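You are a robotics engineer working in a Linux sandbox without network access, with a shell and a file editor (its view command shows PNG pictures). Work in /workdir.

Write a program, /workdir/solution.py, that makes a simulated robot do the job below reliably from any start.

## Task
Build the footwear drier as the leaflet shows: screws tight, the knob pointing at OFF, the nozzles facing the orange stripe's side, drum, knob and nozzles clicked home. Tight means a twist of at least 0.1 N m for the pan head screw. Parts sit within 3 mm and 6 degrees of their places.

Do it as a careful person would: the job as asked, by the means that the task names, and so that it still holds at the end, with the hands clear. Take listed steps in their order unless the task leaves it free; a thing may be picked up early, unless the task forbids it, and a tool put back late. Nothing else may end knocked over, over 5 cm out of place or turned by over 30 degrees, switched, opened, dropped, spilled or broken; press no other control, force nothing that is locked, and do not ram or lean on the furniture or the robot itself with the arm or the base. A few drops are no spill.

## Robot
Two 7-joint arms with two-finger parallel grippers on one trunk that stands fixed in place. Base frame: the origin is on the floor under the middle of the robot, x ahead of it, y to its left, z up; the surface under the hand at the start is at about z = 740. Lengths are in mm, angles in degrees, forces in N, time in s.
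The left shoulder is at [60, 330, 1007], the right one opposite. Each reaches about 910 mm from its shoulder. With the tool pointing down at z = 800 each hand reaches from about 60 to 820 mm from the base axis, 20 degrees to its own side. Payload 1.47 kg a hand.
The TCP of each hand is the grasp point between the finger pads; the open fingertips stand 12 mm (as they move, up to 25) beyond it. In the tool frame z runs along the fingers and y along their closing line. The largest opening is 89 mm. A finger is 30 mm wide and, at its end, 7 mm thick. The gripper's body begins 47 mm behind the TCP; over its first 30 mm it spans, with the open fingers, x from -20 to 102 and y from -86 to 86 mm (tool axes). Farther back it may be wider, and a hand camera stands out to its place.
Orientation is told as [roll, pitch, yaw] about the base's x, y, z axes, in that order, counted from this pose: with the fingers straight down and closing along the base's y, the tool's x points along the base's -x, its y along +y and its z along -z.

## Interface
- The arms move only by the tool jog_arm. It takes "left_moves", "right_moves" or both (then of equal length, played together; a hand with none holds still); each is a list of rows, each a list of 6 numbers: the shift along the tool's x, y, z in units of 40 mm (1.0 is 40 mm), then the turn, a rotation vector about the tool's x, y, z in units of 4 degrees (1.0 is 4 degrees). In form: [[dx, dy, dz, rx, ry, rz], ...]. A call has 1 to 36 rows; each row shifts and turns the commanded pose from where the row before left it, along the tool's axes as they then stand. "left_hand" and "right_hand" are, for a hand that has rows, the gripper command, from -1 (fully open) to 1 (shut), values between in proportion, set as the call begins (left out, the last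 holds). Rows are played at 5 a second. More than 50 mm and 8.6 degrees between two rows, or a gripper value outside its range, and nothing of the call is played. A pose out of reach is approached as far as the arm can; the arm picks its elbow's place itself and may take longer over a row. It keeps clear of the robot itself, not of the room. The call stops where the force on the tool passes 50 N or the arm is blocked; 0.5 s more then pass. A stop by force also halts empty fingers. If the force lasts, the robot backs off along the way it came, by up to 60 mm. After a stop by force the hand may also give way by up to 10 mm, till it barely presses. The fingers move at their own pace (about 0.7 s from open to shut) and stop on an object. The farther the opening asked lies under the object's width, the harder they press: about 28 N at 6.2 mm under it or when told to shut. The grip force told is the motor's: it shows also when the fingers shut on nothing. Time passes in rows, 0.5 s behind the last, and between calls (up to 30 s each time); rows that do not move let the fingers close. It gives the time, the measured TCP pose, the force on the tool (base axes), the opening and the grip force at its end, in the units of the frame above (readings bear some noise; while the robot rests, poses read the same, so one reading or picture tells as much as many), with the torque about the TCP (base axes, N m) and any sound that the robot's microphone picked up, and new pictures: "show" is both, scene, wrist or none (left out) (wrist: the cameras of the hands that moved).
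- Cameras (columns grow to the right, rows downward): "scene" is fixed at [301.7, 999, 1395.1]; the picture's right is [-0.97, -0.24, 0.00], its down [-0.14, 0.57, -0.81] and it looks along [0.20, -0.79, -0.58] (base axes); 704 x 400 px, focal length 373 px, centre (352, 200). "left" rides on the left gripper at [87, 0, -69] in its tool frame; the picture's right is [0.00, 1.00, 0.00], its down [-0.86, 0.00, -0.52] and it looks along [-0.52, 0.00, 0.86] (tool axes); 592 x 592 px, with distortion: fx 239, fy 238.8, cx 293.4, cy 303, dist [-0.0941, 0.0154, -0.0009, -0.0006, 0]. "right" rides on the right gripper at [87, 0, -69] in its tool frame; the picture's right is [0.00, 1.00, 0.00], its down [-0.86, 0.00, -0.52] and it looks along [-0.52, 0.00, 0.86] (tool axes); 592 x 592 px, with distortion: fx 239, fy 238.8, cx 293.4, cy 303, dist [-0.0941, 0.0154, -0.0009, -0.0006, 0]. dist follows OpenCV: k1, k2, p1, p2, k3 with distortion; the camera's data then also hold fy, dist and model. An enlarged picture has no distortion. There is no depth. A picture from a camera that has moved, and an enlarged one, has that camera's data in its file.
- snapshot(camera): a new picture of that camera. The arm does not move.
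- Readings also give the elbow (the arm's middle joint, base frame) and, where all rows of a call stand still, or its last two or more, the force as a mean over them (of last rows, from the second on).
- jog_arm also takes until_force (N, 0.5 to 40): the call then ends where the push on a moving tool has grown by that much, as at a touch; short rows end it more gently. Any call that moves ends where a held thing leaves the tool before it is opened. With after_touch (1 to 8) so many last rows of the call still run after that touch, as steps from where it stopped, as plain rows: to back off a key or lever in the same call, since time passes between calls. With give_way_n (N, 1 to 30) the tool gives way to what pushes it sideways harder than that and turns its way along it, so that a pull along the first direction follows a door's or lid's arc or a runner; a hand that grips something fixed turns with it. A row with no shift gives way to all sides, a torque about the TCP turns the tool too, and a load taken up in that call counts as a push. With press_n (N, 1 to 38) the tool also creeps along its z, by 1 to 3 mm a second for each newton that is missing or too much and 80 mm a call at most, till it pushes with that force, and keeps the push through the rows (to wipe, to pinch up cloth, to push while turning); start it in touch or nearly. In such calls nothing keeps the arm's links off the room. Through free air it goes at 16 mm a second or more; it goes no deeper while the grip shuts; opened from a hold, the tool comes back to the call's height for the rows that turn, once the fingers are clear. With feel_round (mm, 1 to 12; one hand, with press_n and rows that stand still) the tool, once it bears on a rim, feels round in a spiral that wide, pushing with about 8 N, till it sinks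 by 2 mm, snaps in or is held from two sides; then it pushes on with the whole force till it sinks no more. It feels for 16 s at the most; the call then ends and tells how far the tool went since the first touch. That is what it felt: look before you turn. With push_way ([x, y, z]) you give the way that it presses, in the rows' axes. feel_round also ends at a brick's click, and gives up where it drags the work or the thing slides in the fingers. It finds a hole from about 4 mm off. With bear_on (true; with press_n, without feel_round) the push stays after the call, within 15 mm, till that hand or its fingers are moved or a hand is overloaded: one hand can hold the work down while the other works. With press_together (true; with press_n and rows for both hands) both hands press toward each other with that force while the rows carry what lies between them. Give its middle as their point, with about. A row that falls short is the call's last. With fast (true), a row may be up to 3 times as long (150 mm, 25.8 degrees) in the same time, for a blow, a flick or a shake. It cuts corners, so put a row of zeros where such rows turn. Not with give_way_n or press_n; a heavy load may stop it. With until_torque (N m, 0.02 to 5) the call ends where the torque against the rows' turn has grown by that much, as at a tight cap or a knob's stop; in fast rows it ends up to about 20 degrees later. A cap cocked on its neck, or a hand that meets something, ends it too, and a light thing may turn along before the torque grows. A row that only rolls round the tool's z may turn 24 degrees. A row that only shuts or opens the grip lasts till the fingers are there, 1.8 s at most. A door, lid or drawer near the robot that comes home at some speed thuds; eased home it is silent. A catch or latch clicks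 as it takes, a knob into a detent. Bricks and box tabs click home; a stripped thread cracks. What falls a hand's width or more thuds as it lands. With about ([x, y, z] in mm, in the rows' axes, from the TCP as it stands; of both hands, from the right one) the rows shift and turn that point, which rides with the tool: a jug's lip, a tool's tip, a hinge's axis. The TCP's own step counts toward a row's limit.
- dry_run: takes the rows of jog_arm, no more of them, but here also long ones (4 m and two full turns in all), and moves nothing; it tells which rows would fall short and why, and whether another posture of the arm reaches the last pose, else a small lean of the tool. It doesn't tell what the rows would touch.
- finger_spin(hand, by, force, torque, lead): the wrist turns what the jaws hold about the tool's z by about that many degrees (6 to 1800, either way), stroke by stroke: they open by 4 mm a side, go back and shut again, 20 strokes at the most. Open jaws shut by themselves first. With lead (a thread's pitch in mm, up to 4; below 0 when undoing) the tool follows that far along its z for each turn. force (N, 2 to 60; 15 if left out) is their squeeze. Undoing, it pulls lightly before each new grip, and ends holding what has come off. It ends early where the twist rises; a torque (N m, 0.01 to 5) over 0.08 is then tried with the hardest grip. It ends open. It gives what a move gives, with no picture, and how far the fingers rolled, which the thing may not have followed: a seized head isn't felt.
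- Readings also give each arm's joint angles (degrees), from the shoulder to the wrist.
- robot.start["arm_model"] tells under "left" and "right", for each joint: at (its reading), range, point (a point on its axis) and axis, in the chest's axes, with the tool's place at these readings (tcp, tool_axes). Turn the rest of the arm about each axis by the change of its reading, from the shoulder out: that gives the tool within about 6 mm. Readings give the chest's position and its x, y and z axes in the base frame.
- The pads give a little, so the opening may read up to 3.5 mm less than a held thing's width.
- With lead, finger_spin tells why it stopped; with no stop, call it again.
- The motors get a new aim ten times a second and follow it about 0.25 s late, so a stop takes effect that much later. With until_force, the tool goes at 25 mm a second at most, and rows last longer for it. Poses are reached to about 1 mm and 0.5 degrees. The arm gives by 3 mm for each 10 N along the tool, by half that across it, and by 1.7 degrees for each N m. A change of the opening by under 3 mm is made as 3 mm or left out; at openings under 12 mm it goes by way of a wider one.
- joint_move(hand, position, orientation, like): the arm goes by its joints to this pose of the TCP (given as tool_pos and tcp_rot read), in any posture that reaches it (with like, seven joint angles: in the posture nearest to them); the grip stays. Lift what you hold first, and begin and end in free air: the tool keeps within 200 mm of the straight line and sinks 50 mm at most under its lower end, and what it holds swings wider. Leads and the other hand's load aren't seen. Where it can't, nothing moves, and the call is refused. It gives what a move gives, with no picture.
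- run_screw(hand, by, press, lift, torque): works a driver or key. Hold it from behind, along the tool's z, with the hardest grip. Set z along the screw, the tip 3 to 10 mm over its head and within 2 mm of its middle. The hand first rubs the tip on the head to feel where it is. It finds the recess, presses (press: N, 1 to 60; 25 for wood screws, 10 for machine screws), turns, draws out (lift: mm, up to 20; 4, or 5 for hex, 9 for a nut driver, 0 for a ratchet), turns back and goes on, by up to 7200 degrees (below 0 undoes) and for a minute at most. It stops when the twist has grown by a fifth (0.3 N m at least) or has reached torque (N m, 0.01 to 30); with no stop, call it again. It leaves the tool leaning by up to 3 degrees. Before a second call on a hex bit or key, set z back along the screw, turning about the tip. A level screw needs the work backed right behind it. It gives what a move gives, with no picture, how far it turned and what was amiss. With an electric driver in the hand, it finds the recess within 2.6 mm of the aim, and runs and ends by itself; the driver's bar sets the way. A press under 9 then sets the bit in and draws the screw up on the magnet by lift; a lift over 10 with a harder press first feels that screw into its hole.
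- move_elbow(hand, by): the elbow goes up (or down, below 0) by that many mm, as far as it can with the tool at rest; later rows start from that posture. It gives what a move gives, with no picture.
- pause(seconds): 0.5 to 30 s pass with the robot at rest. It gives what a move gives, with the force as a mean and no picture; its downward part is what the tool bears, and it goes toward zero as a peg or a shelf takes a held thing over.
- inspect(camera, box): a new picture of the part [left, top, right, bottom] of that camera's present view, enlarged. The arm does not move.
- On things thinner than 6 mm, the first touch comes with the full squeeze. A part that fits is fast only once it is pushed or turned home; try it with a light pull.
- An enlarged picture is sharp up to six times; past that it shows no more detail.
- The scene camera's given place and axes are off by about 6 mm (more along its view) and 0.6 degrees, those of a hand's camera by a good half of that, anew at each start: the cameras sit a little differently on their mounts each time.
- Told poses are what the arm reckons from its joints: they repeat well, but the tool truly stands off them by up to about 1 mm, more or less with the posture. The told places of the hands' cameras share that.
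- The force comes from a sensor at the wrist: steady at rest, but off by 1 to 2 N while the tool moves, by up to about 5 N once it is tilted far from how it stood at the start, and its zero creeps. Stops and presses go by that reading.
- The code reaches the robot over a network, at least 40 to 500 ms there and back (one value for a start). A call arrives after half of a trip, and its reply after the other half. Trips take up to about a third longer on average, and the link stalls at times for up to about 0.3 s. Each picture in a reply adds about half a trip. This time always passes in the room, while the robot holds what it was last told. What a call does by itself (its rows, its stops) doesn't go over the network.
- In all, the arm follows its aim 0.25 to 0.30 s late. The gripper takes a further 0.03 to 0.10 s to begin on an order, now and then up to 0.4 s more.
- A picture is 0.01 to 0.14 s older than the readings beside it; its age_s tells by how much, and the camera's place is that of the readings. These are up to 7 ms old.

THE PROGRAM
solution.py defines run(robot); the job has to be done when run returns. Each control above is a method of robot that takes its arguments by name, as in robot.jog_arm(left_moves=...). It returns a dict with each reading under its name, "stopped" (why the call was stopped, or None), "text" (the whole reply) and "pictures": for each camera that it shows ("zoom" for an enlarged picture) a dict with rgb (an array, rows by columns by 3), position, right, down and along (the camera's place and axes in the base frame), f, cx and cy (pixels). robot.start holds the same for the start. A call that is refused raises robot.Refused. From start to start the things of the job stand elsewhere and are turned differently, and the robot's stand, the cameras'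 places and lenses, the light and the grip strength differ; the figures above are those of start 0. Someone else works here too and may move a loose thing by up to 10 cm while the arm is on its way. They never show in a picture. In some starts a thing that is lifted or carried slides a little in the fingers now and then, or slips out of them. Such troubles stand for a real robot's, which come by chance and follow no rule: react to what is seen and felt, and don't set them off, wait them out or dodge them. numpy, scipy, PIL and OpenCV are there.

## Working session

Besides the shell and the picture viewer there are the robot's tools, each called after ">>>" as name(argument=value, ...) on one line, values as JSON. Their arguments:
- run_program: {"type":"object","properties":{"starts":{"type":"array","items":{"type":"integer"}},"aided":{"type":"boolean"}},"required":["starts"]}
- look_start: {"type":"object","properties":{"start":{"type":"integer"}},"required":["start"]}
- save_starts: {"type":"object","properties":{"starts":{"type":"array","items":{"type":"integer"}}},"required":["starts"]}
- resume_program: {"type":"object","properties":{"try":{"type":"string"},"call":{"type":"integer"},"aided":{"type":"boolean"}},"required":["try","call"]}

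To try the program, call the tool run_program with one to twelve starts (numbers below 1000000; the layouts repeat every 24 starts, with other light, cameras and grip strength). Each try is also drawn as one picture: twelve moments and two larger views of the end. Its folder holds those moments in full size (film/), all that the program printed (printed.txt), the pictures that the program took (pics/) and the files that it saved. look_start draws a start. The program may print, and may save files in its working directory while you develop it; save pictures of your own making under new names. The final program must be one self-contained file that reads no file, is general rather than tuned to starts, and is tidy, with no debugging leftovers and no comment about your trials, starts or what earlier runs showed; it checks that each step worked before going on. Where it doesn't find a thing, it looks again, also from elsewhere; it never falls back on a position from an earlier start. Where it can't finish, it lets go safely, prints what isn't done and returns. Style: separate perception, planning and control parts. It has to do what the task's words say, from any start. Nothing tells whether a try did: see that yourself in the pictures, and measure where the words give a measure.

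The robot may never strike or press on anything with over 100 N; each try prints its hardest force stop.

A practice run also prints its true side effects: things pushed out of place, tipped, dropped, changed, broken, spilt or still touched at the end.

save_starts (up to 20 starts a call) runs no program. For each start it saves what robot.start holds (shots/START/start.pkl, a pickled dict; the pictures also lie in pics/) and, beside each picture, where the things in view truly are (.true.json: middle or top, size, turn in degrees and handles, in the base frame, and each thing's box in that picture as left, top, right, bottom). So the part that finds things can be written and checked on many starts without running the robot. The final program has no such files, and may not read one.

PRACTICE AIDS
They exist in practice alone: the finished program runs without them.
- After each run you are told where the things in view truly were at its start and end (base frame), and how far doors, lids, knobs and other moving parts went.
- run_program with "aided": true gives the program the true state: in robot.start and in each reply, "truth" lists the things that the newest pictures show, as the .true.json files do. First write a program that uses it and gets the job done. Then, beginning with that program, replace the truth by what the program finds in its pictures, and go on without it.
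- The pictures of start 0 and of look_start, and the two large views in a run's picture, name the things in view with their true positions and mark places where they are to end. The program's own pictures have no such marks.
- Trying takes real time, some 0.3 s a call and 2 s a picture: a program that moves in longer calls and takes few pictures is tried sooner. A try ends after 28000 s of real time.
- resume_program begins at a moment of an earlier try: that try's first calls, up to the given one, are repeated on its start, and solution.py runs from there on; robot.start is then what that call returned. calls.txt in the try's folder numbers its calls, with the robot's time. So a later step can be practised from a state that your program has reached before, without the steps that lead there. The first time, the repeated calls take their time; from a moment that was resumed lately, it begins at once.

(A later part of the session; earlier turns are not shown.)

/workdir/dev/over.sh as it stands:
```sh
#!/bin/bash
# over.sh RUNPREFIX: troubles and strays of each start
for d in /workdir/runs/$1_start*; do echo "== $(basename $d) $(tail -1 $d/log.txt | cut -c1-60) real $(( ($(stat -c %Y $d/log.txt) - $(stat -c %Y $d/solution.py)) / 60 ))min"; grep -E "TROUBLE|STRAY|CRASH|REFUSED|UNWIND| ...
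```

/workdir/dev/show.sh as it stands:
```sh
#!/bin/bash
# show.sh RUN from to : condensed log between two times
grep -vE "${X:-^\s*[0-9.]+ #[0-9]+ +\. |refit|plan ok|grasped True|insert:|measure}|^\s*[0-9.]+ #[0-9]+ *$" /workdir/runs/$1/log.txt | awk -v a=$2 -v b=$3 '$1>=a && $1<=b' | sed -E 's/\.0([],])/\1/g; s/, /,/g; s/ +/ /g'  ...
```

>>> run_program(starts=[0,12,14,15,16,17,18,19,20,21], aided=true)

```text
start 0: the program ran to its end; ended at 2492 s after 1189 calls; force stops 1, the hardest at 50 N; side effects: none; picture: runs/034_start0/film.png
truly, at the start (base frame, mm): drier case middle [693.0, 137.0, 769.0], turned 93.0 degrees; blower motor middle [554.0, 74.0, 755.0], turned -84.0 degrees; clockwork timer middle [407.0, 290.0, 771.0], turned 99.0 degrees; air filter middle [451.0, 46.0, 760.0], turned -29.0 degrees; heater block middle [532.0, 156.0, 760.0], turned 17.0 degrees; heater block middle [416.0, -130.0, 760.0], turned -77.0 degrees; socket plate middle [650.0, 458.0, 755.0], turned 179.0 degrees; scent pod middle [502.0, 382.0, 752.0], turned -112.0 degrees; long pipe middle [722.0, -224.0, 830.0], turned -88.0 degrees; long pipe middle [720.0, -160.0, 830.0], turned -88.0 degrees; short pipe middle [700.0, -347.0, 790.0], turned 9.0 degrees; short pipe middle [480.0, 195.0, 790.0], turned 31.0 degrees; blower drum middle [403.0, 202.0, 748.0], turned -160.0 degrees; pan head screw middle [512.0, 646.0, 744.0], turned 103.0 degrees; pan head screw middle [464.0, 589.0, 744.0], turned -103.0 degrees; timer knob middle [565.0, 260.0, 748.0], turned 122.0 degrees
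truly, at the end (base frame, mm): drier case middle [613.0, 237.0, 769.0], turned 94.0 degrees; socket plate middle [614.0, 236.0, 807.0], turned 94.0 degrees; scent pod middle [568.0, 234.0, 810.0], turned 126.0 degrees; long pipe middle [560.0, 303.0, 878.0], turned -10.0 degrees; long pipe middle [568.0, 163.0, 878.0], turned -15.0 degrees; short pipe middle [659.0, 309.0, 848.0], turned -3.0 degrees; short pipe middle [668.0, 170.0, 848.0], turned 37.0 degrees; pan head screw middle [607.0, 333.0, 792.0], turned 40.0 degrees; timer knob middle [661.0, 240.0, 808.0], turned 92.0 degrees; air nozzle middle [678.0, 170.0, 908.0], turned 93.0 degrees; air nozzle middle [669.0, 310.0, 908.0], turned 94.0 degrees; air nozzle middle [569.0, 303.0, 968.0], turned 94.0 degrees; air nozzle middle [578.0, 164.0, 968.0], turned 94.0 degrees; cross screwdriver middle [498.0, 531.0, 854.0], turned -103.0 degrees; tool stand middle [470.0, 501.0, 782.0], turned -91.0 degrees
Stopped, as the knob does not point the right way. Not done: click the knob on, pointing at OFF; check the drier.

start 12: the program ran to its end; ended at 2191 s after 958 calls; force stops 2, the hardest at 50 N; side effects: none; picture: runs/034_start12/film.png
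truly, at the start (base frame, mm): drier case middle [646.0, 405.0, 769.0], turned -178.0 degrees; blower motor middle [446.0, 208.0, 755.0], turned 110.0 degrees; clockwork timer middle [445.0, -97.0, 771.0], turned -170.0 degrees; air filter middle [450.0, 123.0, 760.0], turned -12.0 degrees; heater block middle [541.0, 62.0, 760.0], turned 69.0 degrees; heater block middle [617.0, 213.0, 760.0], turned 54.0 degrees; socket plate middle [652.0, 693.0, 755.0], turned 4.0 degrees; scent pod middle [518.0, 176.0, 752.0], turned 103.0 degrees; long pipe middle [733.0, -55.0, 830.0], turned -87.0 degrees; long pipe middle [731.0, 9.0, 830.0], turned -87.0 degrees; short pipe middle [875.0, -57.0, 790.0], turned 86.0 degrees; short pipe middle [490.0, -172.0, 790.0], turned 74.0 degrees; blower drum middle [423.0, 360.0, 748.0], turned 91.0 degrees; pan head screw middle [544.0, 827.0, 744.0], turned 65.0 degrees; pan head screw middle [428.0, 528.0, 744.0], turned -151.0 degrees; timer knob middle [411.0, 451.0, 748.0], turned 160.0 degrees
truly, at the end (base frame, mm): drier case middle [570.0, 407.0, 769.0], turned -178.0 degrees; socket plate middle [570.0, 408.0, 807.0], turned -179.0 degrees; scent pod middle [571.0, 363.0, 810.0], turned 123.0 degrees; long pipe middle [502.0, 356.0, 878.0], turned 5.0 degrees; long pipe middle [642.0, 359.0, 878.0], turned -61.0 degrees; short pipe middle [639.0, 459.0, 848.0], turned 122.0 degrees; short pipe middle [499.0, 456.0, 848.0], turned 142.0 degrees; pan head screw middle [474.0, 405.0, 792.0], turned 11.0 degrees; pan head screw middle [666.0, 410.0, 792.0], turned 72.0 degrees; timer knob middle [568.0, 455.0, 808.0], turned -179.0 degrees; air nozzle middle [502.0, 366.0, 968.0], turned -179.0 degrees; air nozzle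 middle [499.0, 465.0, 908.0], turned -178.0 degrees; air nozzle middle [639.0, 469.0, 908.0], turned -179.0 degrees; air nozzle middle [642.0, 369.0, 968.0], turned -179.0 degrees; cross screwdriver middle [502.0, 671.0, 854.0], turned -99.0 degrees; tool stand middle [474.0, 643.0, 782.0], turned -92.0 degrees
The footwear drier is built.

start 14: the program ran to its end; ended at 3260 s after 1516 calls; force stops 0; side effects: none; picture: runs/034_start14/film.png
truly, at the start (base frame, mm): drier case middle [709.0, 211.0, 769.0], turned -104.0 degrees; blower motor middle [559.0, 111.0, 755.0], turned -95.0 degrees; clockwork timer middle [452.0, 138.0, 771.0], turned 172.0 degrees; air filter middle [499.0, 45.0, 760.0], turned -5.0 degrees; heater block middle [638.0, -125.0, 760.0], turned 6.0 degrees; heater block middle [559.0, -249.0, 760.0], turned -127.0 degrees; socket plate middle [734.0, 554.0, 755.0], turned 46.0 degrees; scent pod middle [436.0, 530.0, 752.0], turned -121.0 degrees; long pipe middle [760.0, -176.0, 830.0], turned -90.0 degrees; long pipe middle [760.0, -112.0, 830.0], turned -90.0 degrees; short pipe middle [760.0, -257.0, 790.0], turned 61.0 degrees; short pipe middle [890.0, -29.0, 790.0], turned -130.0 degrees; blower drum middle [522.0, 244.0, 748.0], turned -58.0 degrees; pan head screw middle [540.0, 664.0, 744.0], turned 125.0 degrees; pan head screw middle [578.0, 390.0, 744.0], turned -148.0 degrees; timer knob middle [489.0, 377.0, 748.0], turned -163.0 degrees
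truly, at the end (base frame, mm): drier case middle [594.0, 272.0, 769.0], turned -105.0 degrees; socket plate middle [595.0, 272.0, 807.0], turned -105.0 degrees; scent pod middle [638.0, 260.0, 810.0], turned -57.0 degrees; long pipe middle [625.0, 191.0, 878.0], turned -90.0 degrees; long pipe middle [661.0, 326.0, 878.0], turned -106.0 degrees; short pipe middle [528.0, 217.0, 848.0], turned 67.0 degrees; short pipe middle [565.0, 352.0, 848.0], turned -126.0 degrees; pan head screw middle [620.0, 365.0, 792.0], turned -146.0 degrees; pan head screw middle [569.0, 180.0, 792.0], turned 112.0 degrees; timer knob middle [548.0, 285.0, 808.0], turned -106.0 degrees; air nozzle middle [519.0, 220.0, 908.0], turned -104.0 degrees; air nozzle middle [556.0, 355.0, 908.0], turned -105.0 degrees; air nozzle middle [615.0, 194.0, 968.0], turned -104.0 degrees; air nozzle middle [652.0, 329.0, 968.0], turned -106.0 degrees; cross screwdriver middle [549.0, 583.0, 854.0], turned -87.0 degrees; tool stand middle [520.0, 553.0, 782.0], turned -91.0 degrees
The footwear drier is built.

start 15: the program ran to its end; ended at 4078 s after 2039 calls; force stops 2, the hardest at 50 N; side effects: none; picture: runs/034_start15/film.png
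truly, at the start (base frame, mm): drier case middle [687.0, 204.0, 769.0], turned 79.0 degrees; blower motor middle [510.0, -63.0, 755.0], turned -121.0 degrees; clockwork timer middle [584.0, 37.0, 771.0], turned 173.0 degrees; air filter middle [502.0, 100.0, 760.0], turned -7.0 degrees; heater block middle [541.0, 280.0, 760.0], turned -75.0 degrees; heater block middle [604.0, -146.0, 760.0], turned -164.0 degrees; socket plate middle [719.0, 552.0, 755.0], turned -2.0 degrees; scent pod middle [749.0, 371.0, 752.0], turned -132.0 degrees; long pipe middle [760.0, -176.0, 830.0], turned -90.0 degrees; long pipe middle [760.0, -112.0, 830.0], turned -90.0 degrees; short pipe middle [853.0, 5.0, 753.0], turned 87.0 degrees; short pipe middle [457.0, 3.0, 790.0], turned -135.0 degrees; blower drum middle [489.0, 205.0, 748.0], turned -60.0 degrees; pan head screw middle [455.0, 556.0, 762.0], turned -83.0 degrees; pan head screw middle [594.0, 382.0, 744.0], turned -14.0 degrees; timer knob middle [543.0, 399.0, 748.0], turned -158.0 degrees
truly, at the end (base frame, mm): drier case middle [563.0, 233.0, 769.0], turned 78.0 degrees; socket plate middle [563.0, 232.0, 807.0], turned 78.0 degrees; scent pod middle [518.0, 241.0, 810.0], turned 178.0 degrees; long pipe middle [528.0, 311.0, 878.0], turned -95.0 degrees; long pipe middle [500.0, 174.0, 878.0], turned -52.0 degrees; short pipe middle [626.0, 291.0, 848.0], turned 19.0 degrees; short pipe middle [597.0, 154.0, 848.0], turned -104.0 degrees; pan head screw middle [544.0, 139.0, 792.0], turned 87.0 degrees; pan head screw middle [583.0, 327.0, 792.0], turned -50.0 degrees; timer knob middle [610.0, 223.0, 808.0], turned 79.0 degrees; air nozzle middle [635.0, 289.0, 908.0], turned 78.0 degrees; air nozzle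 middle [607.0, 152.0, 908.0], turned 78.0 degrees; air nozzle middle [538.0, 309.0, 968.0], turned 78.0 degrees; air nozzle middle [509.0, 172.0, 968.0], turned 78.0 degrees; cross screwdriver middle [507.0, 581.0, 854.0], turned -113.0 degrees; tool stand middle [484.0, 549.0, 782.0], turned -85.0 degrees
The footwear drier is built.

start 16: the program ran to its end; ended at 2031 s after 941 calls; force stops 0; side effects: none; picture: runs/034_start16/film.png
truly, at the start (base frame, mm): drier case middle [720.0, 199.0, 769.0], turned -72.0 degrees; blower motor middle [568.0, 424.0, 755.0], turned -54.0 degrees; clockwork timer middle [557.0, 126.0, 771.0], turned -37.0 degrees; air filter middle [469.0, 124.0, 760.0], turned 18.0 degrees; heater block middle [497.0, -41.0, 760.0], turned -174.0 degrees; heater block middle [651.0, -161.0, 760.0], turned -110.0 degrees; socket plate middle [703.0, 480.0, 755.0], turned -87.0 degrees; scent pod middle [468.0, 307.0, 752.0], turned -93.0 degrees; long pipe middle [742.0, -174.0, 830.0], turned -94.0 degrees; long pipe middle [747.0, -110.0, 830.0], turned -94.0 degrees; short pipe middle [902.0, 39.0, 790.0], turned -132.0 degrees; short pipe middle [776.0, -266.0, 790.0], turned -78.0 degrees; blower drum middle [530.0, 331.0, 748.0], turned -90.0 degrees; pan head screw middle [461.0, 676.0, 744.0], turned 159.0 degrees; pan head screw middle [423.0, 494.0, 744.0], turned 162.0 degrees; timer knob middle [453.0, 412.0, 748.0], turned -76.0 degrees
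truly, at the end (base frame, mm): drier case middle [584.0, 260.0, 769.0], turned -102.0 degrees; socket plate middle [585.0, 259.0, 807.0], turned -102.0 degrees; long pipe middle [619.0, 181.0, 878.0], turned -56.0 degrees; long pipe middle [648.0, 318.0, 878.0], turned -96.0 degrees; short pipe middle [902.0, 39.0, 790.0], turned -132.0 degrees; short pipe middle [550.0, 338.0, 848.0], turned 8.0 degrees; timer knob middle [537.0, 270.0, 808.0], turned -103.0 degrees; air nozzle middle [563.0, 5.0, 755.0], turned 126.0 degrees; air nozzle middle [665.0, -44.0, 755.0], turned -22.0 degrees; air nozzle middle [533.0, -115.0, 755.0], turned 51.0 degrees; cross screwdriver middle [537.0, 569.0, 854.0], turned -74.0 degrees; tool stand middle [519.0, 533.0, 782.0], turned -74.0 degrees
Stopped, as no way is found to bring the short pipe to its seat. Not done: put the pipes in; click the nozzles on, facing the stripe; check the drier.

start 17: the program ran to its end; ended at 550 s after 258 calls; force stops 0; side effects: none; picture: runs/034_start17/film.png
truly, at the start (base frame, mm): drier case middle [630.0, 109.0, 769.0], turned -85.0 degrees; blower motor middle [368.0, 202.0, 755.0], turned 83.0 degrees; clockwork timer middle [513.0, 266.0, 771.0], turned 81.0 degrees; air filter middle [406.0, -87.0, 760.0], turned -20.0 degrees; heater block middle [428.0, 11.0, 760.0], turned 24.0 degrees; heater block middle [428.0, -135.0, 760.0], turned 92.0 degrees; socket plate middle [652.0, 403.0, 755.0], turned -86.0 degrees; scent pod middle [477.0, 171.0, 752.0], turned -4.0 degrees; long pipe middle [664.0, -292.0, 830.0], turned -94.0 degrees; long pipe middle [668.0, -228.0, 830.0], turned -94.0 degrees; short pipe middle [591.0, -314.0, 790.0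], turned -21.0 degrees; short pipe middle [497.0, 107.0, 790.0], turned -42.0 degrees; blower drum middle [382.0, 97.0, 748.0], turned -11.0 degrees; pan head screw middle [494.0, 543.0, 744.0], turned 165.0 degrees; pan head screw middle [341.0, 511.0, 756.0], turned 74.0 degrees; timer knob middle [385.0, 370.0, 748.0], turned -148.0 degrees
truly, at the end (base frame, mm): drier case middle [630.0, 109.0, 769.0], turned -85.0 degrees; blower motor middle [368.0, 202.0, 755.0], turned 83.0 degrees; clockwork timer middle [513.0, 266.0, 771.0], turned 81.0 degrees; air filter middle [406.0, -87.0, 760.0], turned -20.0 degrees; heater block middle [428.0, 11.0, 760.0], turned 24.0 degrees; heater block middle [428.0, -135.0, 760.0], turned 92.0 degrees; socket plate middle [652.0, 403.0, 755.0], turned -86.0 degrees; scent pod middle [477.0, 171.0, 752.0], turned -4.0 degrees; long pipe middle [664.0, -292.0, 830.0], turned -94.0 degrees; long pipe middle [668.0, -228.0, 830.0], turned -94.0 degrees; short pipe middle [591.0, -314.0, 790.0], turned -21.0 degrees; short pipe middle [497.0, 107.0, 790.0], turned -42.0 degrees; blower drum middle [382.0, 97.0, 748.0], turned -11.0 degrees; timer knob middle [385.0, 370.0, 748.0], turned -148.0 degrees; air nozzle middle [526.0, -56.0, 764.0], turned -100.0 degrees; air nozzle middle [525.0, -203.0, 755.0], turned 48.0 degrees
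Stopped, as the left arm fell 20 mm short (out of reach). Not done: find the parts; put the motor in its ring; click the drum on the motor; put the heaters in; put the filter and the timer in; put the plate on; put the screws in their holes; tighten the screws; put the screwdriver back; put the scent pod in; click the knob on, pointing at OFF; put the pipes in; click the nozzles on, facing the stripe; check the drier.

start 18: the program ran to its end; ended at 2468 s after 1035 calls; force stops 0; side effects: none; picture: runs/034_start18/film.png
truly, at the start (base frame, mm): drier case middle [626.0, 160.0, 769.0], turned -91.0 degrees; blower motor middle [629.0, 319.0, 755.0], turned 142.0 degrees; clockwork timer middle [534.0, 321.0, 771.0], turned 88.0 degrees; air filter middle [444.0, 40.0, 760.0], turned -26.0 degrees; heater block middle [456.0, -57.0, 760.0], turned -46.0 degrees; heater block middle [633.0, -81.0, 760.0], turned 153.0 degrees; socket plate middle [636.0, 535.0, 755.0], turned 88.0 degrees; scent pod middle [759.0, 252.0, 752.0], turned -52.0 degrees; long pipe middle [821.0, -196.0, 830.0], turned -95.0 degrees; long pipe middle [827.0, -132.0, 830.0], turned -95.0 degrees; short pipe middle [513.0, -288.0, 790.0], turned -27.0 degrees; short pipe middle [750.0, 39.0, 790.0], turned 144.0 degrees; blower drum middle [429.0, 251.0, 748.0], turned -27.0 degrees; pan head screw middle [421.0, 541.0, 756.0], turned -180.0 degrees; timer knob middle [412.0, 376.0, 748.0], turned -29.0 degrees; air nozzle middle [658.0, -3.0, 755.0], turned 168.0 degrees
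truly, at the end (base frame, mm): drier case middle [549.0, 174.0, 769.0], turned -107.0 degrees; socket plate middle [549.0, 173.0, 807.0], turned -107.0 degrees; scent pod middle [592.0, 161.0, 810.0], turned -55.0 degrees; long pipe middle [577.0, 92.0, 878.0], turned -14.0 degrees; long pipe middle [617.0, 226.0, 878.0], turned -61.0 degrees; short pipe middle [481.0, 120.0, 848.0], turned 32.0 degrees; short pipe middle [521.0, 255.0, 848.0], turned 104.0 degrees; pan head screw middle [576.0, 266.0, 792.0], turned 68.0 degrees; pan head screw middle [522.0, 82.0, 792.0], turned 0.0 degrees; timer knob middle [503.0, 188.0, 808.0], turned -107.0 degrees; air nozzle middle [472.0, 123.0, 908.0], turned -106.0 degrees; air nozzle middle [512.0, 258.0, 908.0], turned -106.0 degrees; air nozzle middle [568.0, 95.0, 968.0], turned -106.0 degrees; air nozzle middle [608.0, 229.0, 968.0], turned -106.0 degrees; cross screwdriver middle [470.0, 531.0, 854.0], turned -77.0 degrees; tool stand middle [449.0, 496.0, 782.0], turned -78.0 degrees
The footwear drier is built.

start 19: the program ran to its end; ended at 2869 s after 1296 calls; force stops 4, the hardest at 50 N; side effects: none; picture: runs/034_start19/film.png
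truly, at the start (base frame, mm): drier case middle [603.0, 172.0, 769.0], turned 85.0 degrees; blower motor middle [340.0, 272.0, 755.0], turned 102.0 degrees; clockwork timer middle [409.0, -48.0, 771.0], turned 22.0 degrees; air filter middle [446.0, 75.0, 760.0], turned -32.0 degrees; heater block middle [445.0, -136.0, 760.0], turned -119.0 degrees; heater block middle [364.0, -183.0, 760.0], turned 144.0 degrees; socket plate middle [609.0, 451.0, 755.0], turned -88.0 degrees; scent pod middle [380.0, 339.0, 752.0], turned 66.0 degrees; long pipe middle [681.0, -235.0, 830.0], turned -89.0 degrees; long pipe middle [680.0, -171.0, 830.0], turned -89.0 degrees; short pipe middle [847.0, -82.0, 790.0], turned 98.0 degrees; short pipe middle [528.0, -219.0, 790.0], turned -12.0 degrees; blower drum middle [424.0, 147.0, 748.0], turned 178.0 degrees; pan head screw middle [456.0, 510.0, 756.0], turned -11.0 degrees; pan head screw middle [410.0, 249.0, 744.0], turned 50.0 degrees; timer knob middle [467.0, 264.0, 748.0], turned 48.0 degrees
truly, at the end (base frame, mm): drier case middle [583.0, 188.0, 769.0], turned 87.0 degrees; socket plate middle [584.0, 188.0, 807.0], turned 87.0 degrees; scent pod middle [538.0, 191.0, 810.0], turned 18.0 degrees; long pipe middle [530.0, 121.0, 878.0], turned -49.0 degrees; long pipe middle [538.0, 261.0, 878.0], turned -145.0 degrees; short pipe middle [630.0, 116.0, 848.0], turned 142.0 degrees; short pipe middle [638.0, 256.0, 848.0], turned 59.0 degrees; pan head screw middle [589.0, 284.0, 792.0], turned 128.0 degrees; pan head screw middle [578.0, 93.0, 792.0], turned -88.0 degrees; timer knob middle [631.0, 186.0, 808.0], turned 87.0 degrees; air nozzle middle [639.0, 115.0, 908.0], turned 87.0 degrees; air nozzle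 middle [547.0, 260.0, 968.0], turned 87.0 degrees; air nozzle middle [647.0, 255.0, 908.0], turned 87.0 degrees; air nozzle middle [540.0, 121.0, 968.0], turned 87.0 degrees; cross screwdriver middle [475.0, 574.0, 854.0], turned -76.0 degrees; tool stand middle [444.0, 547.0, 782.0], turned -96.0 degrees
The footwear drier is built.

start 20: the program ran to its end; ended at 2380 s after 1019 calls; force stops 1, the hardest at 50 N; side effects: none; picture: runs/034_start20/film.png
truly, at the start (base frame, mm): drier case middle [691.0, 199.0, 769.0], turned 176.0 degrees; blower motor middle [564.0, 57.0, 755.0], turned 37.0 degrees; clockwork timer middle [482.0, -233.0, 771.0], turned 111.0 degrees; air filter middle [583.0, -29.0, 760.0], turned 5.0 degrees; heater block middle [493.0, -98.0, 760.0], turned -2.0 degrees; heater block middle [591.0, -86.0, 760.0], turned -171.0 degrees; socket plate middle [709.0, 490.0, 755.0], turned -105.0 degrees; scent pod middle [484.0, 102.0, 752.0], turned -63.0 degrees; long pipe middle [827.0, -142.0, 830.0], turned -78.0 degrees; long pipe middle [813.0, -80.0, 830.0], turned -78.0 degrees; short pipe middle [571.0, -305.0, 790.0], turned -59.0 degrees; short pipe middle [771.0, -247.0, 790.0], turned -163.0 degrees; blower drum middle [500.0, 263.0, 748.0], turned -91.0 degrees; pan head screw middle [494.0, 592.0, 744.0], turned -146.0 degrees; pan head screw middle [488.0, 363.0, 744.0], turned -108.0 degrees; timer knob middle [532.0, 365.0, 748.0], turned 162.0 degrees
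truly, at the end (base frame, mm): drier case middle [539.0, 231.0, 769.0], turned 176.0 degrees; socket plate middle [538.0, 232.0, 807.0], turned 176.0 degrees; scent pod middle [535.0, 187.0, 810.0], turned 1.0 degrees; long pipe middle [465.0, 186.0, 878.0], turned -4.0 degrees; long pipe middle [605.0, 177.0, 878.0], turned -25.0 degrees; short pipe middle [471.0, 286.0, 848.0], turned 7.0 degrees; short pipe middle [611.0, 277.0, 848.0], turned -112.0 degrees; pan head screw middle [443.0, 237.0, 792.0], turned -66.0 degrees; pan head screw middle [634.0, 225.0, 792.0], turned 161.0 degrees; timer knob middle [541.0, 280.0, 808.0], turned 177.0 degrees; air nozzle middle [472.0, 296.0, 908.0], turned 176.0 degrees; air nozzle middle [612.0, 287.0, 908.0], turned 176.0 degrees; air nozzle middle [466.0, 196.0, 968.0], turned 177.0 degrees; air nozzle middle [605.0, 187.0, 968.0], turned 177.0 degrees; cross screwdriver middle [551.0, 524.0, 854.0], turned -71.0 degrees; tool stand middle [521.0, 496.0, 782.0], turned -95.0 degrees
The footwear drier is built.

start 21: the program ran to its end; ended at 2358 s after 1018 calls; force stops 0; side effects: none; picture: runs/034_start21/film.png
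truly, at the start (base frame, mm): drier case middle [640.0, 186.0, 769.0], turned 100.0 degrees; blower motor middle [590.0, 346.0, 755.0], turned 83.0 degrees; clockwork timer middle [518.0, -244.0, 771.0], turned 146.0 degrees; air filter middle [449.0, 27.0, 760.0], turned -25.0 degrees; heater block middle [619.0, -103.0, 760.0], turned -162.0 degrees; heater block middle [463.0, -106.0, 760.0], turned -34.0 degrees; socket plate middle [657.0, 512.0, 755.0], turned 63.0 degrees; scent pod middle [447.0, 315.0, 752.0], turned 178.0 degrees; long pipe middle [710.0, -226.0, 830.0], turned -90.0 degrees; long pipe middle [710.0, -162.0, 830.0], turned -90.0 degrees; short pipe middle [908.0, -208.0, 790.0], turned 149.0 degrees; short pipe middle [815.0, -150.0, 790.0], turned 81.0 degrees; blower drum middle [473.0, 138.0, 748.0], turned -52.0 degrees; pan head screw middle [474.0, 611.0, 744.0], turned 159.0 degrees; pan head screw middle [485.0, 380.0, 744.0], turned -72.0 degrees; timer knob middle [415.0, 216.0, 748.0], turned 125.0 degrees
truly, at the end (base frame, mm): drier case middle [564.0, 183.0, 769.0], turned 85.0 degrees; socket plate middle [564.0, 183.0, 807.0], turned 85.0 degrees; scent pod middle [519.0, 188.0, 810.0], turned 153.0 degrees; long pipe middle [521.0, 258.0, 878.0], turned -69.0 degrees; long pipe middle [508.0, 118.0, 878.0], turned -61.0 degrees; short pipe middle [620.0, 249.0, 848.0], turned -115.0 degrees; short pipe middle [608.0, 109.0, 848.0], turned 136.0 degrees; pan head screw middle [573.0, 279.0, 792.0], turned 118.0 degrees; timer knob middle [611.0, 179.0, 808.0], turned 83.0 degrees; air nozzle middle [630.0, 248.0, 908.0], turned 87.0 degrees; air nozzle middle [617.0, 108.0, 908.0], turned 83.0 degrees; air nozzle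 middle [531.0, 257.0, 968.0], turned 85.0 degrees; air nozzle middle [518.0, 117.0, 968.0], turned 85.0 degrees; cross screwdriver middle [496.0, 530.0, 854.0], turned -81.0 degrees; tool stand middle [469.0, 500.0, 782.0], turned -91.0 degrees
The footwear drier is built.
```

```bash
cd /workdir; cp -r dev/src dev/src_034; N=14 W=150 dev/over.sh 034
```

```text
== 034_start0 2491.8 #1189 END cpu 217 rss 356 real 40min
1677.3 #728 TROUBLE the left arm fell 4 mm short (out of reach)
1719.0 #748 STRAY drier case is [613.0, 237.0, 769.0] tilt 0 yaw 94.0 believed [603.0, 228.0, 769.0] loose
1719.0 #748 STRAY blower motor is [601.0, 236.0, 763.0] tilt 0 yaw -38.0 believed [591.0, 228.0, 762.0] seated
1719.0 #748 STRAY clockwork timer is [661.0, 240.0, 779.0] tilt 0 yaw 95.0 believed [651.0, 231.0, 779.0] seated
1719.0 #748 STRAY air filter is [554.0, 233.0, 769.0] tilt 1 yaw 93.0 believed [543.0, 225.0, 768.0] seated
1719.0 #748 STRAY heater block is [609.0, 294.0, 768.0] tilt 0 yaw 94.0 believed [600.0, 286.0, 767.0] seated
1719.0 #748 STRAY heater block is [616.0, 179.0, 768.0] tilt 0 yaw -86.0 believed [606.0, 170.0, 767.0] seated
1719.0 #748 STRAY socket plate is [614.0, 236.0, 807.0] tilt 0 yaw 94.0 believed [604.0, 228.0, 807.0] seated
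1719.0 #748 STRAY scent pod is [568.0, 234.0, 810.0] tilt 0 yaw 126.0 believed [559.0, 226.0, 810.0] seated
1719.0 #748 STRAY long pipe is [559.0, 303.0, 878.0] tilt 0 yaw -10.0 believed [551.0, 296.0, 878.0] seated
1719.0 #748 STRAY long pipe is [568.0, 163.0, 878.0] tilt 0 yaw -15.0 believed [558.0, 156.0, 878.0] seated
1719.0 #748 STRAY short pipe is [659.0, 309.0, 848.0] tilt 0 yaw -3.0 believed [650.0, 300.0, 848.0] seated
1719.0 #748 STRAY short pipe is [668.0, 170.0, 848.0] tilt 0 yaw 37.0 believed [658.0, 161.0, 848.0] seated
1719.0 #748 STRAY blower drum is [601.0, 236.0, 779.0] tilt 0 yaw -129.0 believed [591.0, 228.0, 778.0] seated
== 034_start12 2190.9 #958 END cpu 131 rss 355 real 39min
 959.8 #452    . l run_ by=3.6e+03 [664.1, 411.0, 979.5] F [0.1, -0.2, 0.7] o 33.9 the force on the tool passed its limit at 50 N (the readings are fr
2050.3 #875    . l jog_ press=31 [502.6, 357.2, 1014.2] F [-0.3, -0.6, 1.0] o 0.0 stopped in row 3 (left hand): the force on the tool passed its limit
== 034_start14 3260.1 #1516 END cpu 205 rss 311 real 52min
 205.3 #84 TROUBLE the screw slipped out of the fingers
 211.5 #89 STRAY pan head screw is [566.0, 225.0, 744.0] tilt 79 yaw -67.0 believed [555.0, 173.0, 745.0] loose
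 661.7 #342 TROUBLE the filter does not go into its seat
 835.3 #441 TROUBLE the filter does not go into its seat
1016.6 #548 TROUBLE the filter does not go into its seat
1299.3 #701 TROUBLE the fingers shut to 4 mm on the screw
1311.7 #706 STRAY pan head screw is [550.0, 666.0, 744.0] tilt 79 yaw -19.0 believed [541.0, 664.0, 745.0] loose
1344.9 #724 TROUBLE the fingers shut to 0 mm on the screw
1356.6 #730 STRAY pan head screw is [564.0, 665.0, 744.0] tilt 79 yaw -81.0 believed [550.0, 666.0, 745.0] loose
1393.6 #747 TROUBLE the fingers shut to 0 mm on the screw
1401.2 #751 STRAY pan head screw is [573.0, 660.0, 744.0] tilt 79 yaw -165.0 believed [563.0, 665.0, 745.0] loose
1690.7 #888 TROUBLE the screw slipped out of the fingers
1699.8 #894 STRAY pan head screw is [562.0, 100.0, 744.0] tilt 79 yaw -60.0 believed [546.0, 77.0, 751.0] loose
2242.4 #1027 STRAY pan head screw is [569.0, 179.0, 792.0] tilt 0 yaw 112.0 believed [570.0, 182.0, 798.0] seated
== 034_start15 4078.4 #2039 END cpu 478 rss 329 real 66min
 402.8 #200 TROUBLE the heater slipped out of the fingers
 670.9 #366 STRAY pan head screw is [614.0, 87.0, 744.0] tilt 79 yaw -123.0 believed [548.0, 141.0, 799.0] seated
 689.6 #375 TROUBLE the screw is not in its seat
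 849.1 #454 TROUBLE the plate is not in its seat
 972.5 #514 TROUBLE the plate is not in its seat
1076.5 #567 TROUBLE the plate is not in its seat
1347.2 #710 TROUBLE the screw and the screwdriver's tip are not both seen
1589.8 #853    . l jog_ [618.0, 84.1, 775.1] F [0.0, 0.2, 0.7] o 0.0 stopped in row 1 (left hand): the force on the tool passed its limit at 50 N (the
1591.2 #854 TROUBLE the fingers shut to 0 mm on the screw
1648.0 #888 TROUBLE the fingers shut to 4 mm on the screw
1662.0 #896 STRAY pan head screw is [608.0, 76.0, 744.0] tilt 79 yaw -40.0 believed [609.0, 84.0, 744.0] loose
1897.2 #1029 TROUBLE the screw is not in its seat
2006.6 #1093 TROUBLE the screwdriver slipped out of the fingers
2286.1 #1171 TROUBLE the screwdriver is not in its seat
== 034_start16 2030.6 #941 END cpu 178 rss 391 real 31min
1564.8 #690 TROUBLE no way is found to bring the short pipe to its seat
1575.2 #692 UNWIND
1617.5 #717 TROUBLE no way is found to bring the short pipe to its seat
1654.8 #740 TROUBLE no way is found to bring the short pipe to its seat
1776.2 #803 TROUBLE no way is found to bring the short pipe to its seat
1813.9 #826 TROUBLE no way is found to bring the short pipe to its seat
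1852.6 #849 TROUBLE no way is found to bring the short pipe to its seat
1966.0 #908 TROUBLE no way is found to bring the short pipe to its seat
2003.1 #929 UNWIND
2020.3 #938 TROUBLE no way is found to bring the short pipe to its seat
== 034_start17  549.8 #258 END cpu 69 rss 331 real 8min
 146.2 #52 STRAY pan head screw is [341.0, 511.0, 756.0] tilt 79 yaw 74.0 believed [494.0, 541.0, 744.0] loose
 202.3 #77 TROUBLE the left arm fell 22 mm short (out of reach)
 225.8 #91 TROUBLE the left arm fell 23 mm short (out of reach)
 249.5 #105 TROUBLE the left arm fell 22 mm short (out of reach)
 359.8 #161 TROUBLE the left arm fell 22 mm short (out of reach)
 383.7 #175 TROUBLE the left arm fell 21 mm short (out of reach)
 405.6 #187 TROUBLE the left arm fell 21 mm short (out of reach)
 515.0 #241 TROUBLE the left arm fell 20 mm short (out of reach)
 537.8 #254 TROUBLE the left arm fell 20 mm short (out of reach)
== 034_start18 2467.9 #1035 END cpu 196 rss 312 real 41min
 699.5 #363 TROUBLE the left hand has no way to its goal
 770.1 #388 TROUBLE the left hand has no way to its goal
 820.2 #405 STRAY pan head screw is [422.0, 556.0, 744.0] tilt 79 yaw 96.0 believed [422.0, 542.0, 756.0] loose
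== 034_start19 2869.2 #1296 END cpu 219 rss 336 real 50min
 519.0 #273 TROUBLE the right arm fell 59 mm short (out of reach)
 539.0 #282 TROUBLE the right arm fell 14 mm short (out of reach)
 557.5 #290 TROUBLE the right arm fell 14 mm short (out of reach)
 718.8 #373 TROUBLE the screw slipped out of the fingers
 728.5 #378 STRAY pan head screw is [465.0, 448.0, 744.0] tilt 79 yaw -5.0 believed [456.0, 512.0, 756.0] loose
 804.9 #422 TROUBLE the screw slipped out of the fingers
 813.0 #427 STRAY pan head screw is [504.0, 731.0, 744.0] tilt 79 yaw -3.0 believed [584.0, 630.0, 746.0] loose
1054.2 #515    . l run_ by=3.6e+03 [576.5, 106.4, 981.1] F [0.0, 0.3, -0.5] o 32.6 the force on the tool passed its limit at 50 N (the readings are fr
1197.8 #570 STRAY drier case is [583.0, 188.0, 769.0] tilt 0 yaw 87.0 believed [586.0, 203.0, 769.0] loose
1197.8 #570 STRAY blower motor is [572.0, 190.0, 763.0] tilt 0 yaw 135.0 believed [574.0, 204.0, 763.0] seated
1197.8 #570 STRAY clockwork timer is [631.0, 186.0, 779.0] tilt 0 yaw 87.0 believed [634.0, 198.0, 779.0] seated
1197.8 #570 STRAY air filter is [524.0, 191.0, 769.0] tilt 2 yaw 86.0 believed [527.0, 209.0, 768.0] seated
1197.8 #570 STRAY heater block is [579.0, 131.0, 768.0] tilt 0 yaw -93.0 believed [581.0, 145.0, 768.0] seated
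1197.8 #570 STRAY heater block is [586.0, 246.0, 768.0] tilt 0 yaw 87.0 believed [592.0, 261.0, 768.0] seated
== 034_start20 2380.2 #1019 END cpu 166 rss 353 real 41min
 134.9 #49 UNWIND
 706.9 #358 TROUBLE the screw is not in its seat
1696.6 #707 TROUBLE the short pipe slipped out of the fingers
1706.8 #713 STRAY short pipe is [551.0, -3.0, 790.0] tilt 0 yaw -143.0 believed [557.0, 27.0, 791.0] loose
1916.3 #819 UNWIND
2161.3 #917    . l jog_ press=31 [465.8, 185.5, 1014.4] F [-0.6, 0.7, 1.3] o 0.0 stopped in row 4 (left hand): the force on the tool passed its limit 
== 034_start21 2358.2 #1018 END cpu 191 rss 324 real 39min
 159.9 #62 TROUBLE the fingers shut to 0 mm on the drum
 166.4 #66 STRAY blower drum is [477.0, 199.0, 748.0] tilt 0 yaw -50.0 believed [473.0, 138.0, 750.0] loose
 289.5 #130 TROUBLE the motor slipped out of the fingers
 294.8 #134 STRAY blower motor is [553.0, 184.0, 763.0] tilt 0 yaw 11.0 believed [551.0, 184.0, 772.0] loose
 536.6 #262 STRAY clockwork timer is [611.0, 179.0, 802.0] tilt 2 yaw 175.0 believed [610.0, 179.0, 810.0] held
 794.6 #399 TROUBLE the screw slipped out of the fingers
 807.6 #405 STRAY pan head screw is [532.0, 665.0, 744.0] tilt 79 yaw -143.0 believed [565.0, 595.0, 747.0] loose
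1735.3 #735 UNWIND
1831.3 #777 TROUBLE the nozzle slipped out of the fingers
```

```bash
cd /workdir; X='refit|plan ok|grasped True|insert:' N=75 W=165 dev/show.sh 034_start0 1640 1800; grep TROUBLE runs/034_start0/log.txt | cut -c1-100
```

```text
1656.6 #719 locate nozzle 0.73 at [529,-46,756] d[-0.1,-0.5,0.4,0.1,0,0] 
1662.3 #722 . l jog_ until=8 [535.8,-41.2,770.4] F [-0.9,-0.3,-1.4] o 67.2 
1677.3 #728 TROUBLE the left arm fell 4 mm short (out of reach)
1679.6 #732 held nozzle [0.81,0.83] d[0.5,0.9,-0.1,0.6,-1.5,0.2] 
1693.1 #736 . l jog_ until=12 [460.7,-209.9,841.6] F [-2,-0.8,-1.7] o 51.9 
1694.2 #737 . l jog_ until=6 [460.9,-208.8,831] F [-2.2,-1.2,-1.3] o 51.9 
1697.4 #738 . l jog_ until=6 [461.8,-209.4,775.7] F [-2.2,-0.8,-1.4] o 51.9 
1700.2 #739 . l jog_ until=3 [461.9,-209.5,771.2] F [-1.9,-1,-0.5] o 51.9 TOUCH 
1704.0 #742 CHECK case
1715.2 #745 . l move by=31.4 [578,195.8,999.7] F [-1.3,-0.4,-0.8] o 88.8 
1717.8 #746 . l jog_ until=12 [577.4,195.8,951.3] F [-1.3,-0.6,-0.9] o 88.8 
1719.0 #748 STRAY drier case is [613,237,769] tilt 0 yaw 94.0 believed [603,228,769] loose
1719.0 #748 STRAY blower motor is [601,236,763] tilt 0 yaw -38.0 believed [591,228,762] seated
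1719.0 #748 STRAY clockwork timer is [661,240,779] tilt 0 yaw 95.0 believed [651,231,779] seated
1719.0 #748 STRAY air filter is [554,233,769] tilt 1 yaw 93.0 believed [543,225,768] seated
1719.0 #748 STRAY heater block is [609,294,768] tilt 0 yaw 94.0 believed [600,286,767] seated
1719.0 #748 STRAY heater block is [616,179,768] tilt 0 yaw -86.0 believed [606,170,767] seated
1719.0 #748 STRAY socket plate is [614,236,807] tilt 0 yaw 94.0 believed [604,228,807] seated
1719.0 #748 STRAY scent pod is [568,234,810] tilt 0 yaw 126.0 believed [559,226,810] seated
1719.0 #748 STRAY long pipe is [559,303,878] tilt 0 yaw -10.0 believed [551,296,878] seated
1719.0 #748 STRAY long pipe is [568,163,878] tilt 0 yaw -15.0 believed [558,156,878] seated
1719.0 #748 STRAY short pipe is [659,309,848] tilt 0 yaw -3.0 believed [650,300,848] seated
1719.0 #748 STRAY short pipe is [668,170,848] tilt 0 yaw 37.0 believed [658,161,848] seated
1719.0 #748 STRAY blower drum is [601,236,779] tilt 0 yaw -129.0 believed [591,228,778] seated
1719.0 #748 STRAY pan head screw is [607,333,792] tilt 0 yaw 40.0 believed [599,324,792] seated
1719.0 #748 STRAY pan head screw is [619,141,792] tilt 0 yaw -171.0 believed [609,132,792] seated
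1719.0 #748 STRAY timer knob is [661,240,808] tilt 0 yaw 92.0 believed [651,231,807] seated
1719.0 #758 EXAMINE case [602,228,760]
1734.9 #767 locate case 0.69 at [612,236,759] d[10.1,8,-1.1,0,-0,0.5] ERR[0.5,-0.7,-0.6] tilt 0/0 yaw+0 [8s]
1734.9 #767 measure plate [0.75,0.75,0.66] d[-0,0.5,0.9,-0.1,0.1,0.1] ERR[0.2,0.8,0.2] tilt 0/0 yaw+0 
1734.9 #767 measure screw [0.7,0.69,0.76,0.73] d[0.5,-0.1,-1.1,-0.6,0,-0] ERR[0.9,-0,-1.4] tilt 0/0 
1734.9 #767 measure screw [0.71,0.72,0.74,0.68] d[-0.6,-0.1,1.5,-1.4,-0.2,0] ERR[0.8,-0.6,1.6] tilt 1/0 
1734.9 #767 measure pod [0.73,0.73,0.76,0.63] d[-0.3,0.1,0.8,-1.7,0.6,-0] ERR[0.9,0,1] tilt 1/0 
1734.9 #767 measure knob [0.75,0.75,0.61,0.66] d[0.2,0.9,0.1,1.2,0.2,-0.1] ERR[1,0.6,0.3] tilt 1/0 yaw+0 
1734.9 #767 measure long pipe [0.73,0.73,0.76,0.85] d[-0.2,0.1,1.1,-0.2,-0.1,0] ERR[0.4,0.8,1.2] tilt 0/0 
1734.9 #767 measure long pipe [0.75,0.75,0.75,0.85] d[-0.2,1.9,-1,0.2,1.3,-0] ERR[0.7,2.4,-0.7] tilt 1/0 
1734.9 #767 measure short pipe [0.73,0.73,0.76,0.81] d[-0.7,0.1,1.8,-0.6,0.1,0] ERR[-0.3,-0,2.2] tilt 0/0 
1734.9 #767 measure nozzle [0.77,0.77,0.78,0.82] d[0.5,1.4,0.4,0.2,0.1,1] 
1734.9 #767 CHECK jig
1759.3 #770 . l jog_ until=12 [419.6,533.2,887.8] F [-1.6,-0.7,-1] o 88.8 
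1760.4 #774 measure screwdriver [0.69,0.69,0.84] d[1,1.8,-0.4,-1,0.6,-0] 
1760.4 #774 GRASP nozzle l c1.8 w53 lean 11/11 tw 78/-80 [472,-206,777]->[678,174,926] FINAL
1774.4 #779 . l move by=28.2 [473,-206,846.6] F [-1.6,-0.4,-0.7] o 66.8 
1775.3 #780 . l jog_ until=12 [472,-206.2,846.4] F [-1.4,-0.5,-0.7] o 66.8 
1776.4 #783 locate nozzle 0.77 at [476,-208,764] d[0.3,-0.4,0.1,0,0,0.9] 
1781.1 #785 . l jog_ until=8 [472.6,-206.6,776.6] F [-1.5,-0.9,-0.7] o 66.8 
1790.7 #789 . l move by=19.5 [677.6,172.6,971.8] F [-1.5,-0.8,-0.9] o 51.7 
1791.9 #792 held nozzle [0.78,0.82] d[0.3,0.3,0.3,0.1,0.3,-0.1] 
1798.9 #795 . l jog_ until=4 [677.1,174.5,930] F [-1.6,-0.3,-0.8] o 51.7 TOUCH 
1677.3 #728 TROUBLE the left arm fell 4 mm short (out of reach)
2113.9 #943 TROUBLE the knob does not point the right way
2140.2 #962 TROUBLE the knob does not point the right way
2165.9 #982 TROUBLE the knob does not point the right way
2191.8 #1002 TROUBLE the knob does not point the right way
2308.8 #1067 TROUBLE the knob does not point the right way
2334.5 #1087 TROUBLE the knob does not point the right way
2359.8 #1107 TROUBLE the knob does not point the right way
2461.7 #1168 TROUBLE the knob does not point the right way
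2487.5 #1188 TROUBLE the knob does not point the right way
```

```bash
cd /workdir; cat dev/c.sh; dev/c.sh 034_start0 720 748 | cut -c1-230; X='refit|plan ok|grasped True|insert:|measure (plate|screw|pod|long|short|nozz)' N=22 W=165 dev/show.sh 034_start0 2060 2141; grep -E "knob" runs/034_start0/log.txt | awk '$1<1800' | grep -E "measure|GRASP" | cut -c1-150
```

```text
#!/bin/bash
# c.sh RUN from to : condensed calls
awk -v a=$2 -v b=$3 '$1>=a && $1<=b' /workdir/runs/$1/calls.log | sed -E "s/'(left|right)_moves'/n/; s/(left|right)_hand/h/; s/'//g; s/, /,/g; s/(\.[0-9])[0-9]+/\1/g; s/None//g; s/\[\"(left|right) joints allow.*//; s/stopped in row/STOP/; s/jog_arm //; s/ +/ /g" | awk '{ if (ENVIRON["J"]!="1") sub(/\[[-0-9.]+,[-0-9.]+,[-0-9.]+,[-0-9.]+,[-0-9.]+,[-0-9.]+,[-0-9.]+\] \[[-0-9.,]+\]/,""); print }' | cut -c1-${W:-150}
720 1658.1 l {n: 1} [535.3,-41.3,831.9] [5.7,-34.0,-174.9] [-0.7,-0.5,-0.8] 67.2  
721 1659.0 l {n: 1} [534.7,-41.3,830.8] [5.5,-33.6,-174.8] [-0.9,-0.3,-1.3] 67.2  
722 1662.3 l {n: 13,until_force: 8} [535.8,-41.2,770.4] [5.5,-33.6,-174.8] [-0.9,-0.3,-1.4] 67.2  
723 1664.2 l {n: 1,h: 1.0} [535.9,-41.3,770.9] [5.5,-33.5,-174.8] [-0.8,0.4,-1.2] 51.9  
724 1665.3 l {n: 1} [535.6,-41.3,791.5] [5.6,-33.5,-174.8] [-0.5,-0.2,-1.1] 51.9  
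725 1670.4 l {n: 22} [511.3,-104.4,805.2] [3.5,10.3,125.6] [-1.4,-0.4,-1.4] 51.9  
726 1675.5 l {n: 22} [482.8,-175.8,846.0] [-0.6,56.3,59.1] [-0.7,-0.3,-1.8] 51.9  
727 1676.4 l {n: 1} [482.4,-175.8,845.3] [-0.7,56.5,59.1] [-0.9,-0.2,-2.0] 51.9  
728 1677.3 l {n: 1} [483.4,-173.7,844.1] [-0.4,56.3,59.3] [-1.2,-0.1,-1.5] 51.9  
729 1678.4 pause l {seconds: 0.5} [483.8,-173.0,843.1] [-0.3,56.3,59.5] [-1.0,-0.2,-1.5] 51.9  [the left forearm leant on something,up to 32 N,hardest
730 1679.6 pause l {seconds: 0.5} [483.7,-173.0,842.8] [-0.2,56.3,59.5] [-0.9,-0.1,-1.4] 51.9  [the left forearm leant on something,up to 31 N,hardest
733 1685.1 l {n: 20} [372.0,-50.3,835.1] [-0.4,17.5,128.2] [-1.6,-0.6,-1.3] 51.9  
734 1689.8 l {n: 20} [470.7,-201.8,830.6] [-2.7,57.5,-166.4] [-2.3,-0.6,-1.7] 51.9  
735 1691.4 l {n: 1} [461.7,-208.3,840.5] [-1.1,57.9,-166.1] [-1.9,-1.0,-1.4] 51.9  
736 1693.1 l {n: 1,until_force: 12} [460.7,-209.9,841.6] [-1.0,57.9,-166.0] [-2.0,-0.8,-1.7] 51.9  
737 1694.2 l {n: 1,until_force: 6} [460.9,-208.8,831.0] [-1.1,57.9,-166.1] [-2.2,-1.2,-1.3] 51.9  
738 1697.4 l {n: 12,until_force: 6} [461.8,-209.4,775.7] [-1.1,57.9,-166.1] [-2.2,-0.8,-1.4] 51.9  
739 1700.2 l {n: 12,until_force: 3} [461.9,-209.5,771.2] [-1.0,57.9,-166.0] [-1.9,-1.0,-0.5] 51.9  STOP 10 (left hand): the force on the tool changed 
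740 1701.7 l {n: 3,h: -0.3} [461.9,-209.5,771.2] [-1.0,57.9,-166.0] [-2.3,-1.0,-1.1] 60.8  
741 1702.8 l {n: 2} [462.0,-209.7,780.8] [-1.0,57.9,-166.0] [-1.7,-1.0,-1.8] 60.8  
742 1704.0 l {n: 2} [461.8,-209.9,841.2] [-0.9,57.9,-165.9] [-2.2,-1.1,-1.0] 60.8  
743 1709.0 l {n: 20,h: -1.0} [519.3,-11.8,894.8] [-0.1,29.5,129.3] [-1.7,-0.6,-1.0] 88.8  
744 1713.8 l {n: 20,h: -1.0} [578.1,196.4,999.7] [0.3,0.1,60.1] [-1.3,-0.3,-1.1] 88.8  
745 1715.2 move_elbow l {hand: left,by: 31.4} [578.0,195.8,999.7] [0.3,0.1,60.1] [-1.3,-0.4,-0.8] 88.8  [hardest press of base,trunk or arm so far: 32
746 1717.8 l {n: 4,until_force: 12} [577.4,195.8,951.3] [0.4,0.1,60.1] [-1.3,-0.6,-0.9] 88.8  
747 1719.0 pause l {seconds: 0.5} [577.9,196.1,951.7] [0.3,0.1,60.1] [-1.2,-0.4,-0.9] 88.8  [hardest press of base,trunk or arm so far: 32 N]
2063.4 #905 . l jog_ press=14 [566.9,161.3,993.7] F [-2,0.7,13.2] o 32.3 
2066.1 #906 . l jog_ press=1.5 [565.9,162.5,993.8] F [-1.1,-0.3,1.7] o 32.3 
2070.8 #910 click nozzle
2077.6 #912 . l jog_ until=3 [567.1,162.1,1019.1] F [-1,-0.3,-0.5] o 0.0 TOUCH 
2080.7 #913 . l jog_ press=12 [568.5,161.3,1019.1] F [-2.3,0,12.6] o 0.0 
2083.8 #914 . l jog_ press=22 [569.2,161.2,1014.2] F [-2.6,0.4,21.6] o 0.0 snap 
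2086.5 #915 . l jog_ press=1.5 [566.7,162.2,1014.2] F [-0.7,-0.4,1.6] o 0.0 
2091.0 #921 STEP 25 check_last cpu 170 rss 356
2091.0 #921 CHECK jig
2103.1 #924 . l jog_ until=12 [421.1,534.8,888.3] F [-2,-0.6,-1.3] o 88.8 
2104.2 #928 CHECK case
2113.9 #943 measure knob [0.64,0.64,0.65,0.63] d[0.4,-1,1.2,-0.6,-1.2,-1.6] ERR[-0.1,0.1,1.4] tilt 1/0 yaw-1 
2113.9 #943 TROUBLE the knob does not point the right way
2113.9 #943 CHECK case
2123.3 #956 measure knob [0.61,0.61,0.61,0.62] d[-0.4,-0.6,2.3,-0.5,-1.8,-0.8] ERR[0.1,0,2.2] tilt 1/0 yaw-2 
2123.3 #956 CHECK jig
2139.1 #958 . l jog_ until=12 [420.3,534,889.3] F [-1.8,-0.8,-1.2] o 88.8 
2140.2 #962 TROUBLE the knob does not point the right way
2140.2 #962 CHECK case
 215.8 #95 GRASP knob l c2.6 w31 lean 0/0 tw -20/0 [555.0, 266.0, 770.0]->[626.0, 646.0, 770.0] 
1257.0 #518 GRASP knob l c1.6 w31 lean 0/0 tw 45/-2 [636.0, 652.0, 769.0]->[652.0, 231.0, 829.0] FINAL
1295.9 #541   measure knob [0.7, 0.7, 0.68, 0.71] d[-0.9, -0.7, 0.1, -0.0, -0.0, -0.4] ERR[-1.2, -0.6, 0.5] tilt 0/0 yaw+0 
1316.5 #551   measure knob [0.7, 0.7, 0.67, 0.69] d[-0.1, 1.0, -0.0, 0.2, 0.3, -3.3] ERR[-1.2, 0.5, 0.4] tilt 0/0 yaw+2 
1316.5 #551 GRASP knob l c1.0 w31 lean 0/0 tw -6/-2 [651.0, 231.0, 826.0]->[651.0, 231.0, 826.0] FINAL
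1333.5 #565   measure knob [0.69, 0.69, 0.69, 0.7] d[0.6, -0.3, -0.3, 0.3, -0.1, -0.9] ERR[-0.6, -0.1, 0.6] tilt 0/0 yaw+0 
1734.9 #767   measure knob [0.75, 0.75, 0.61, 0.66] d[0.2, 0.9, 0.1, 1.2, 0.2, -0.1] ERR[1.0, 0.6, 0.3] tilt 1/0 yaw+0 
```

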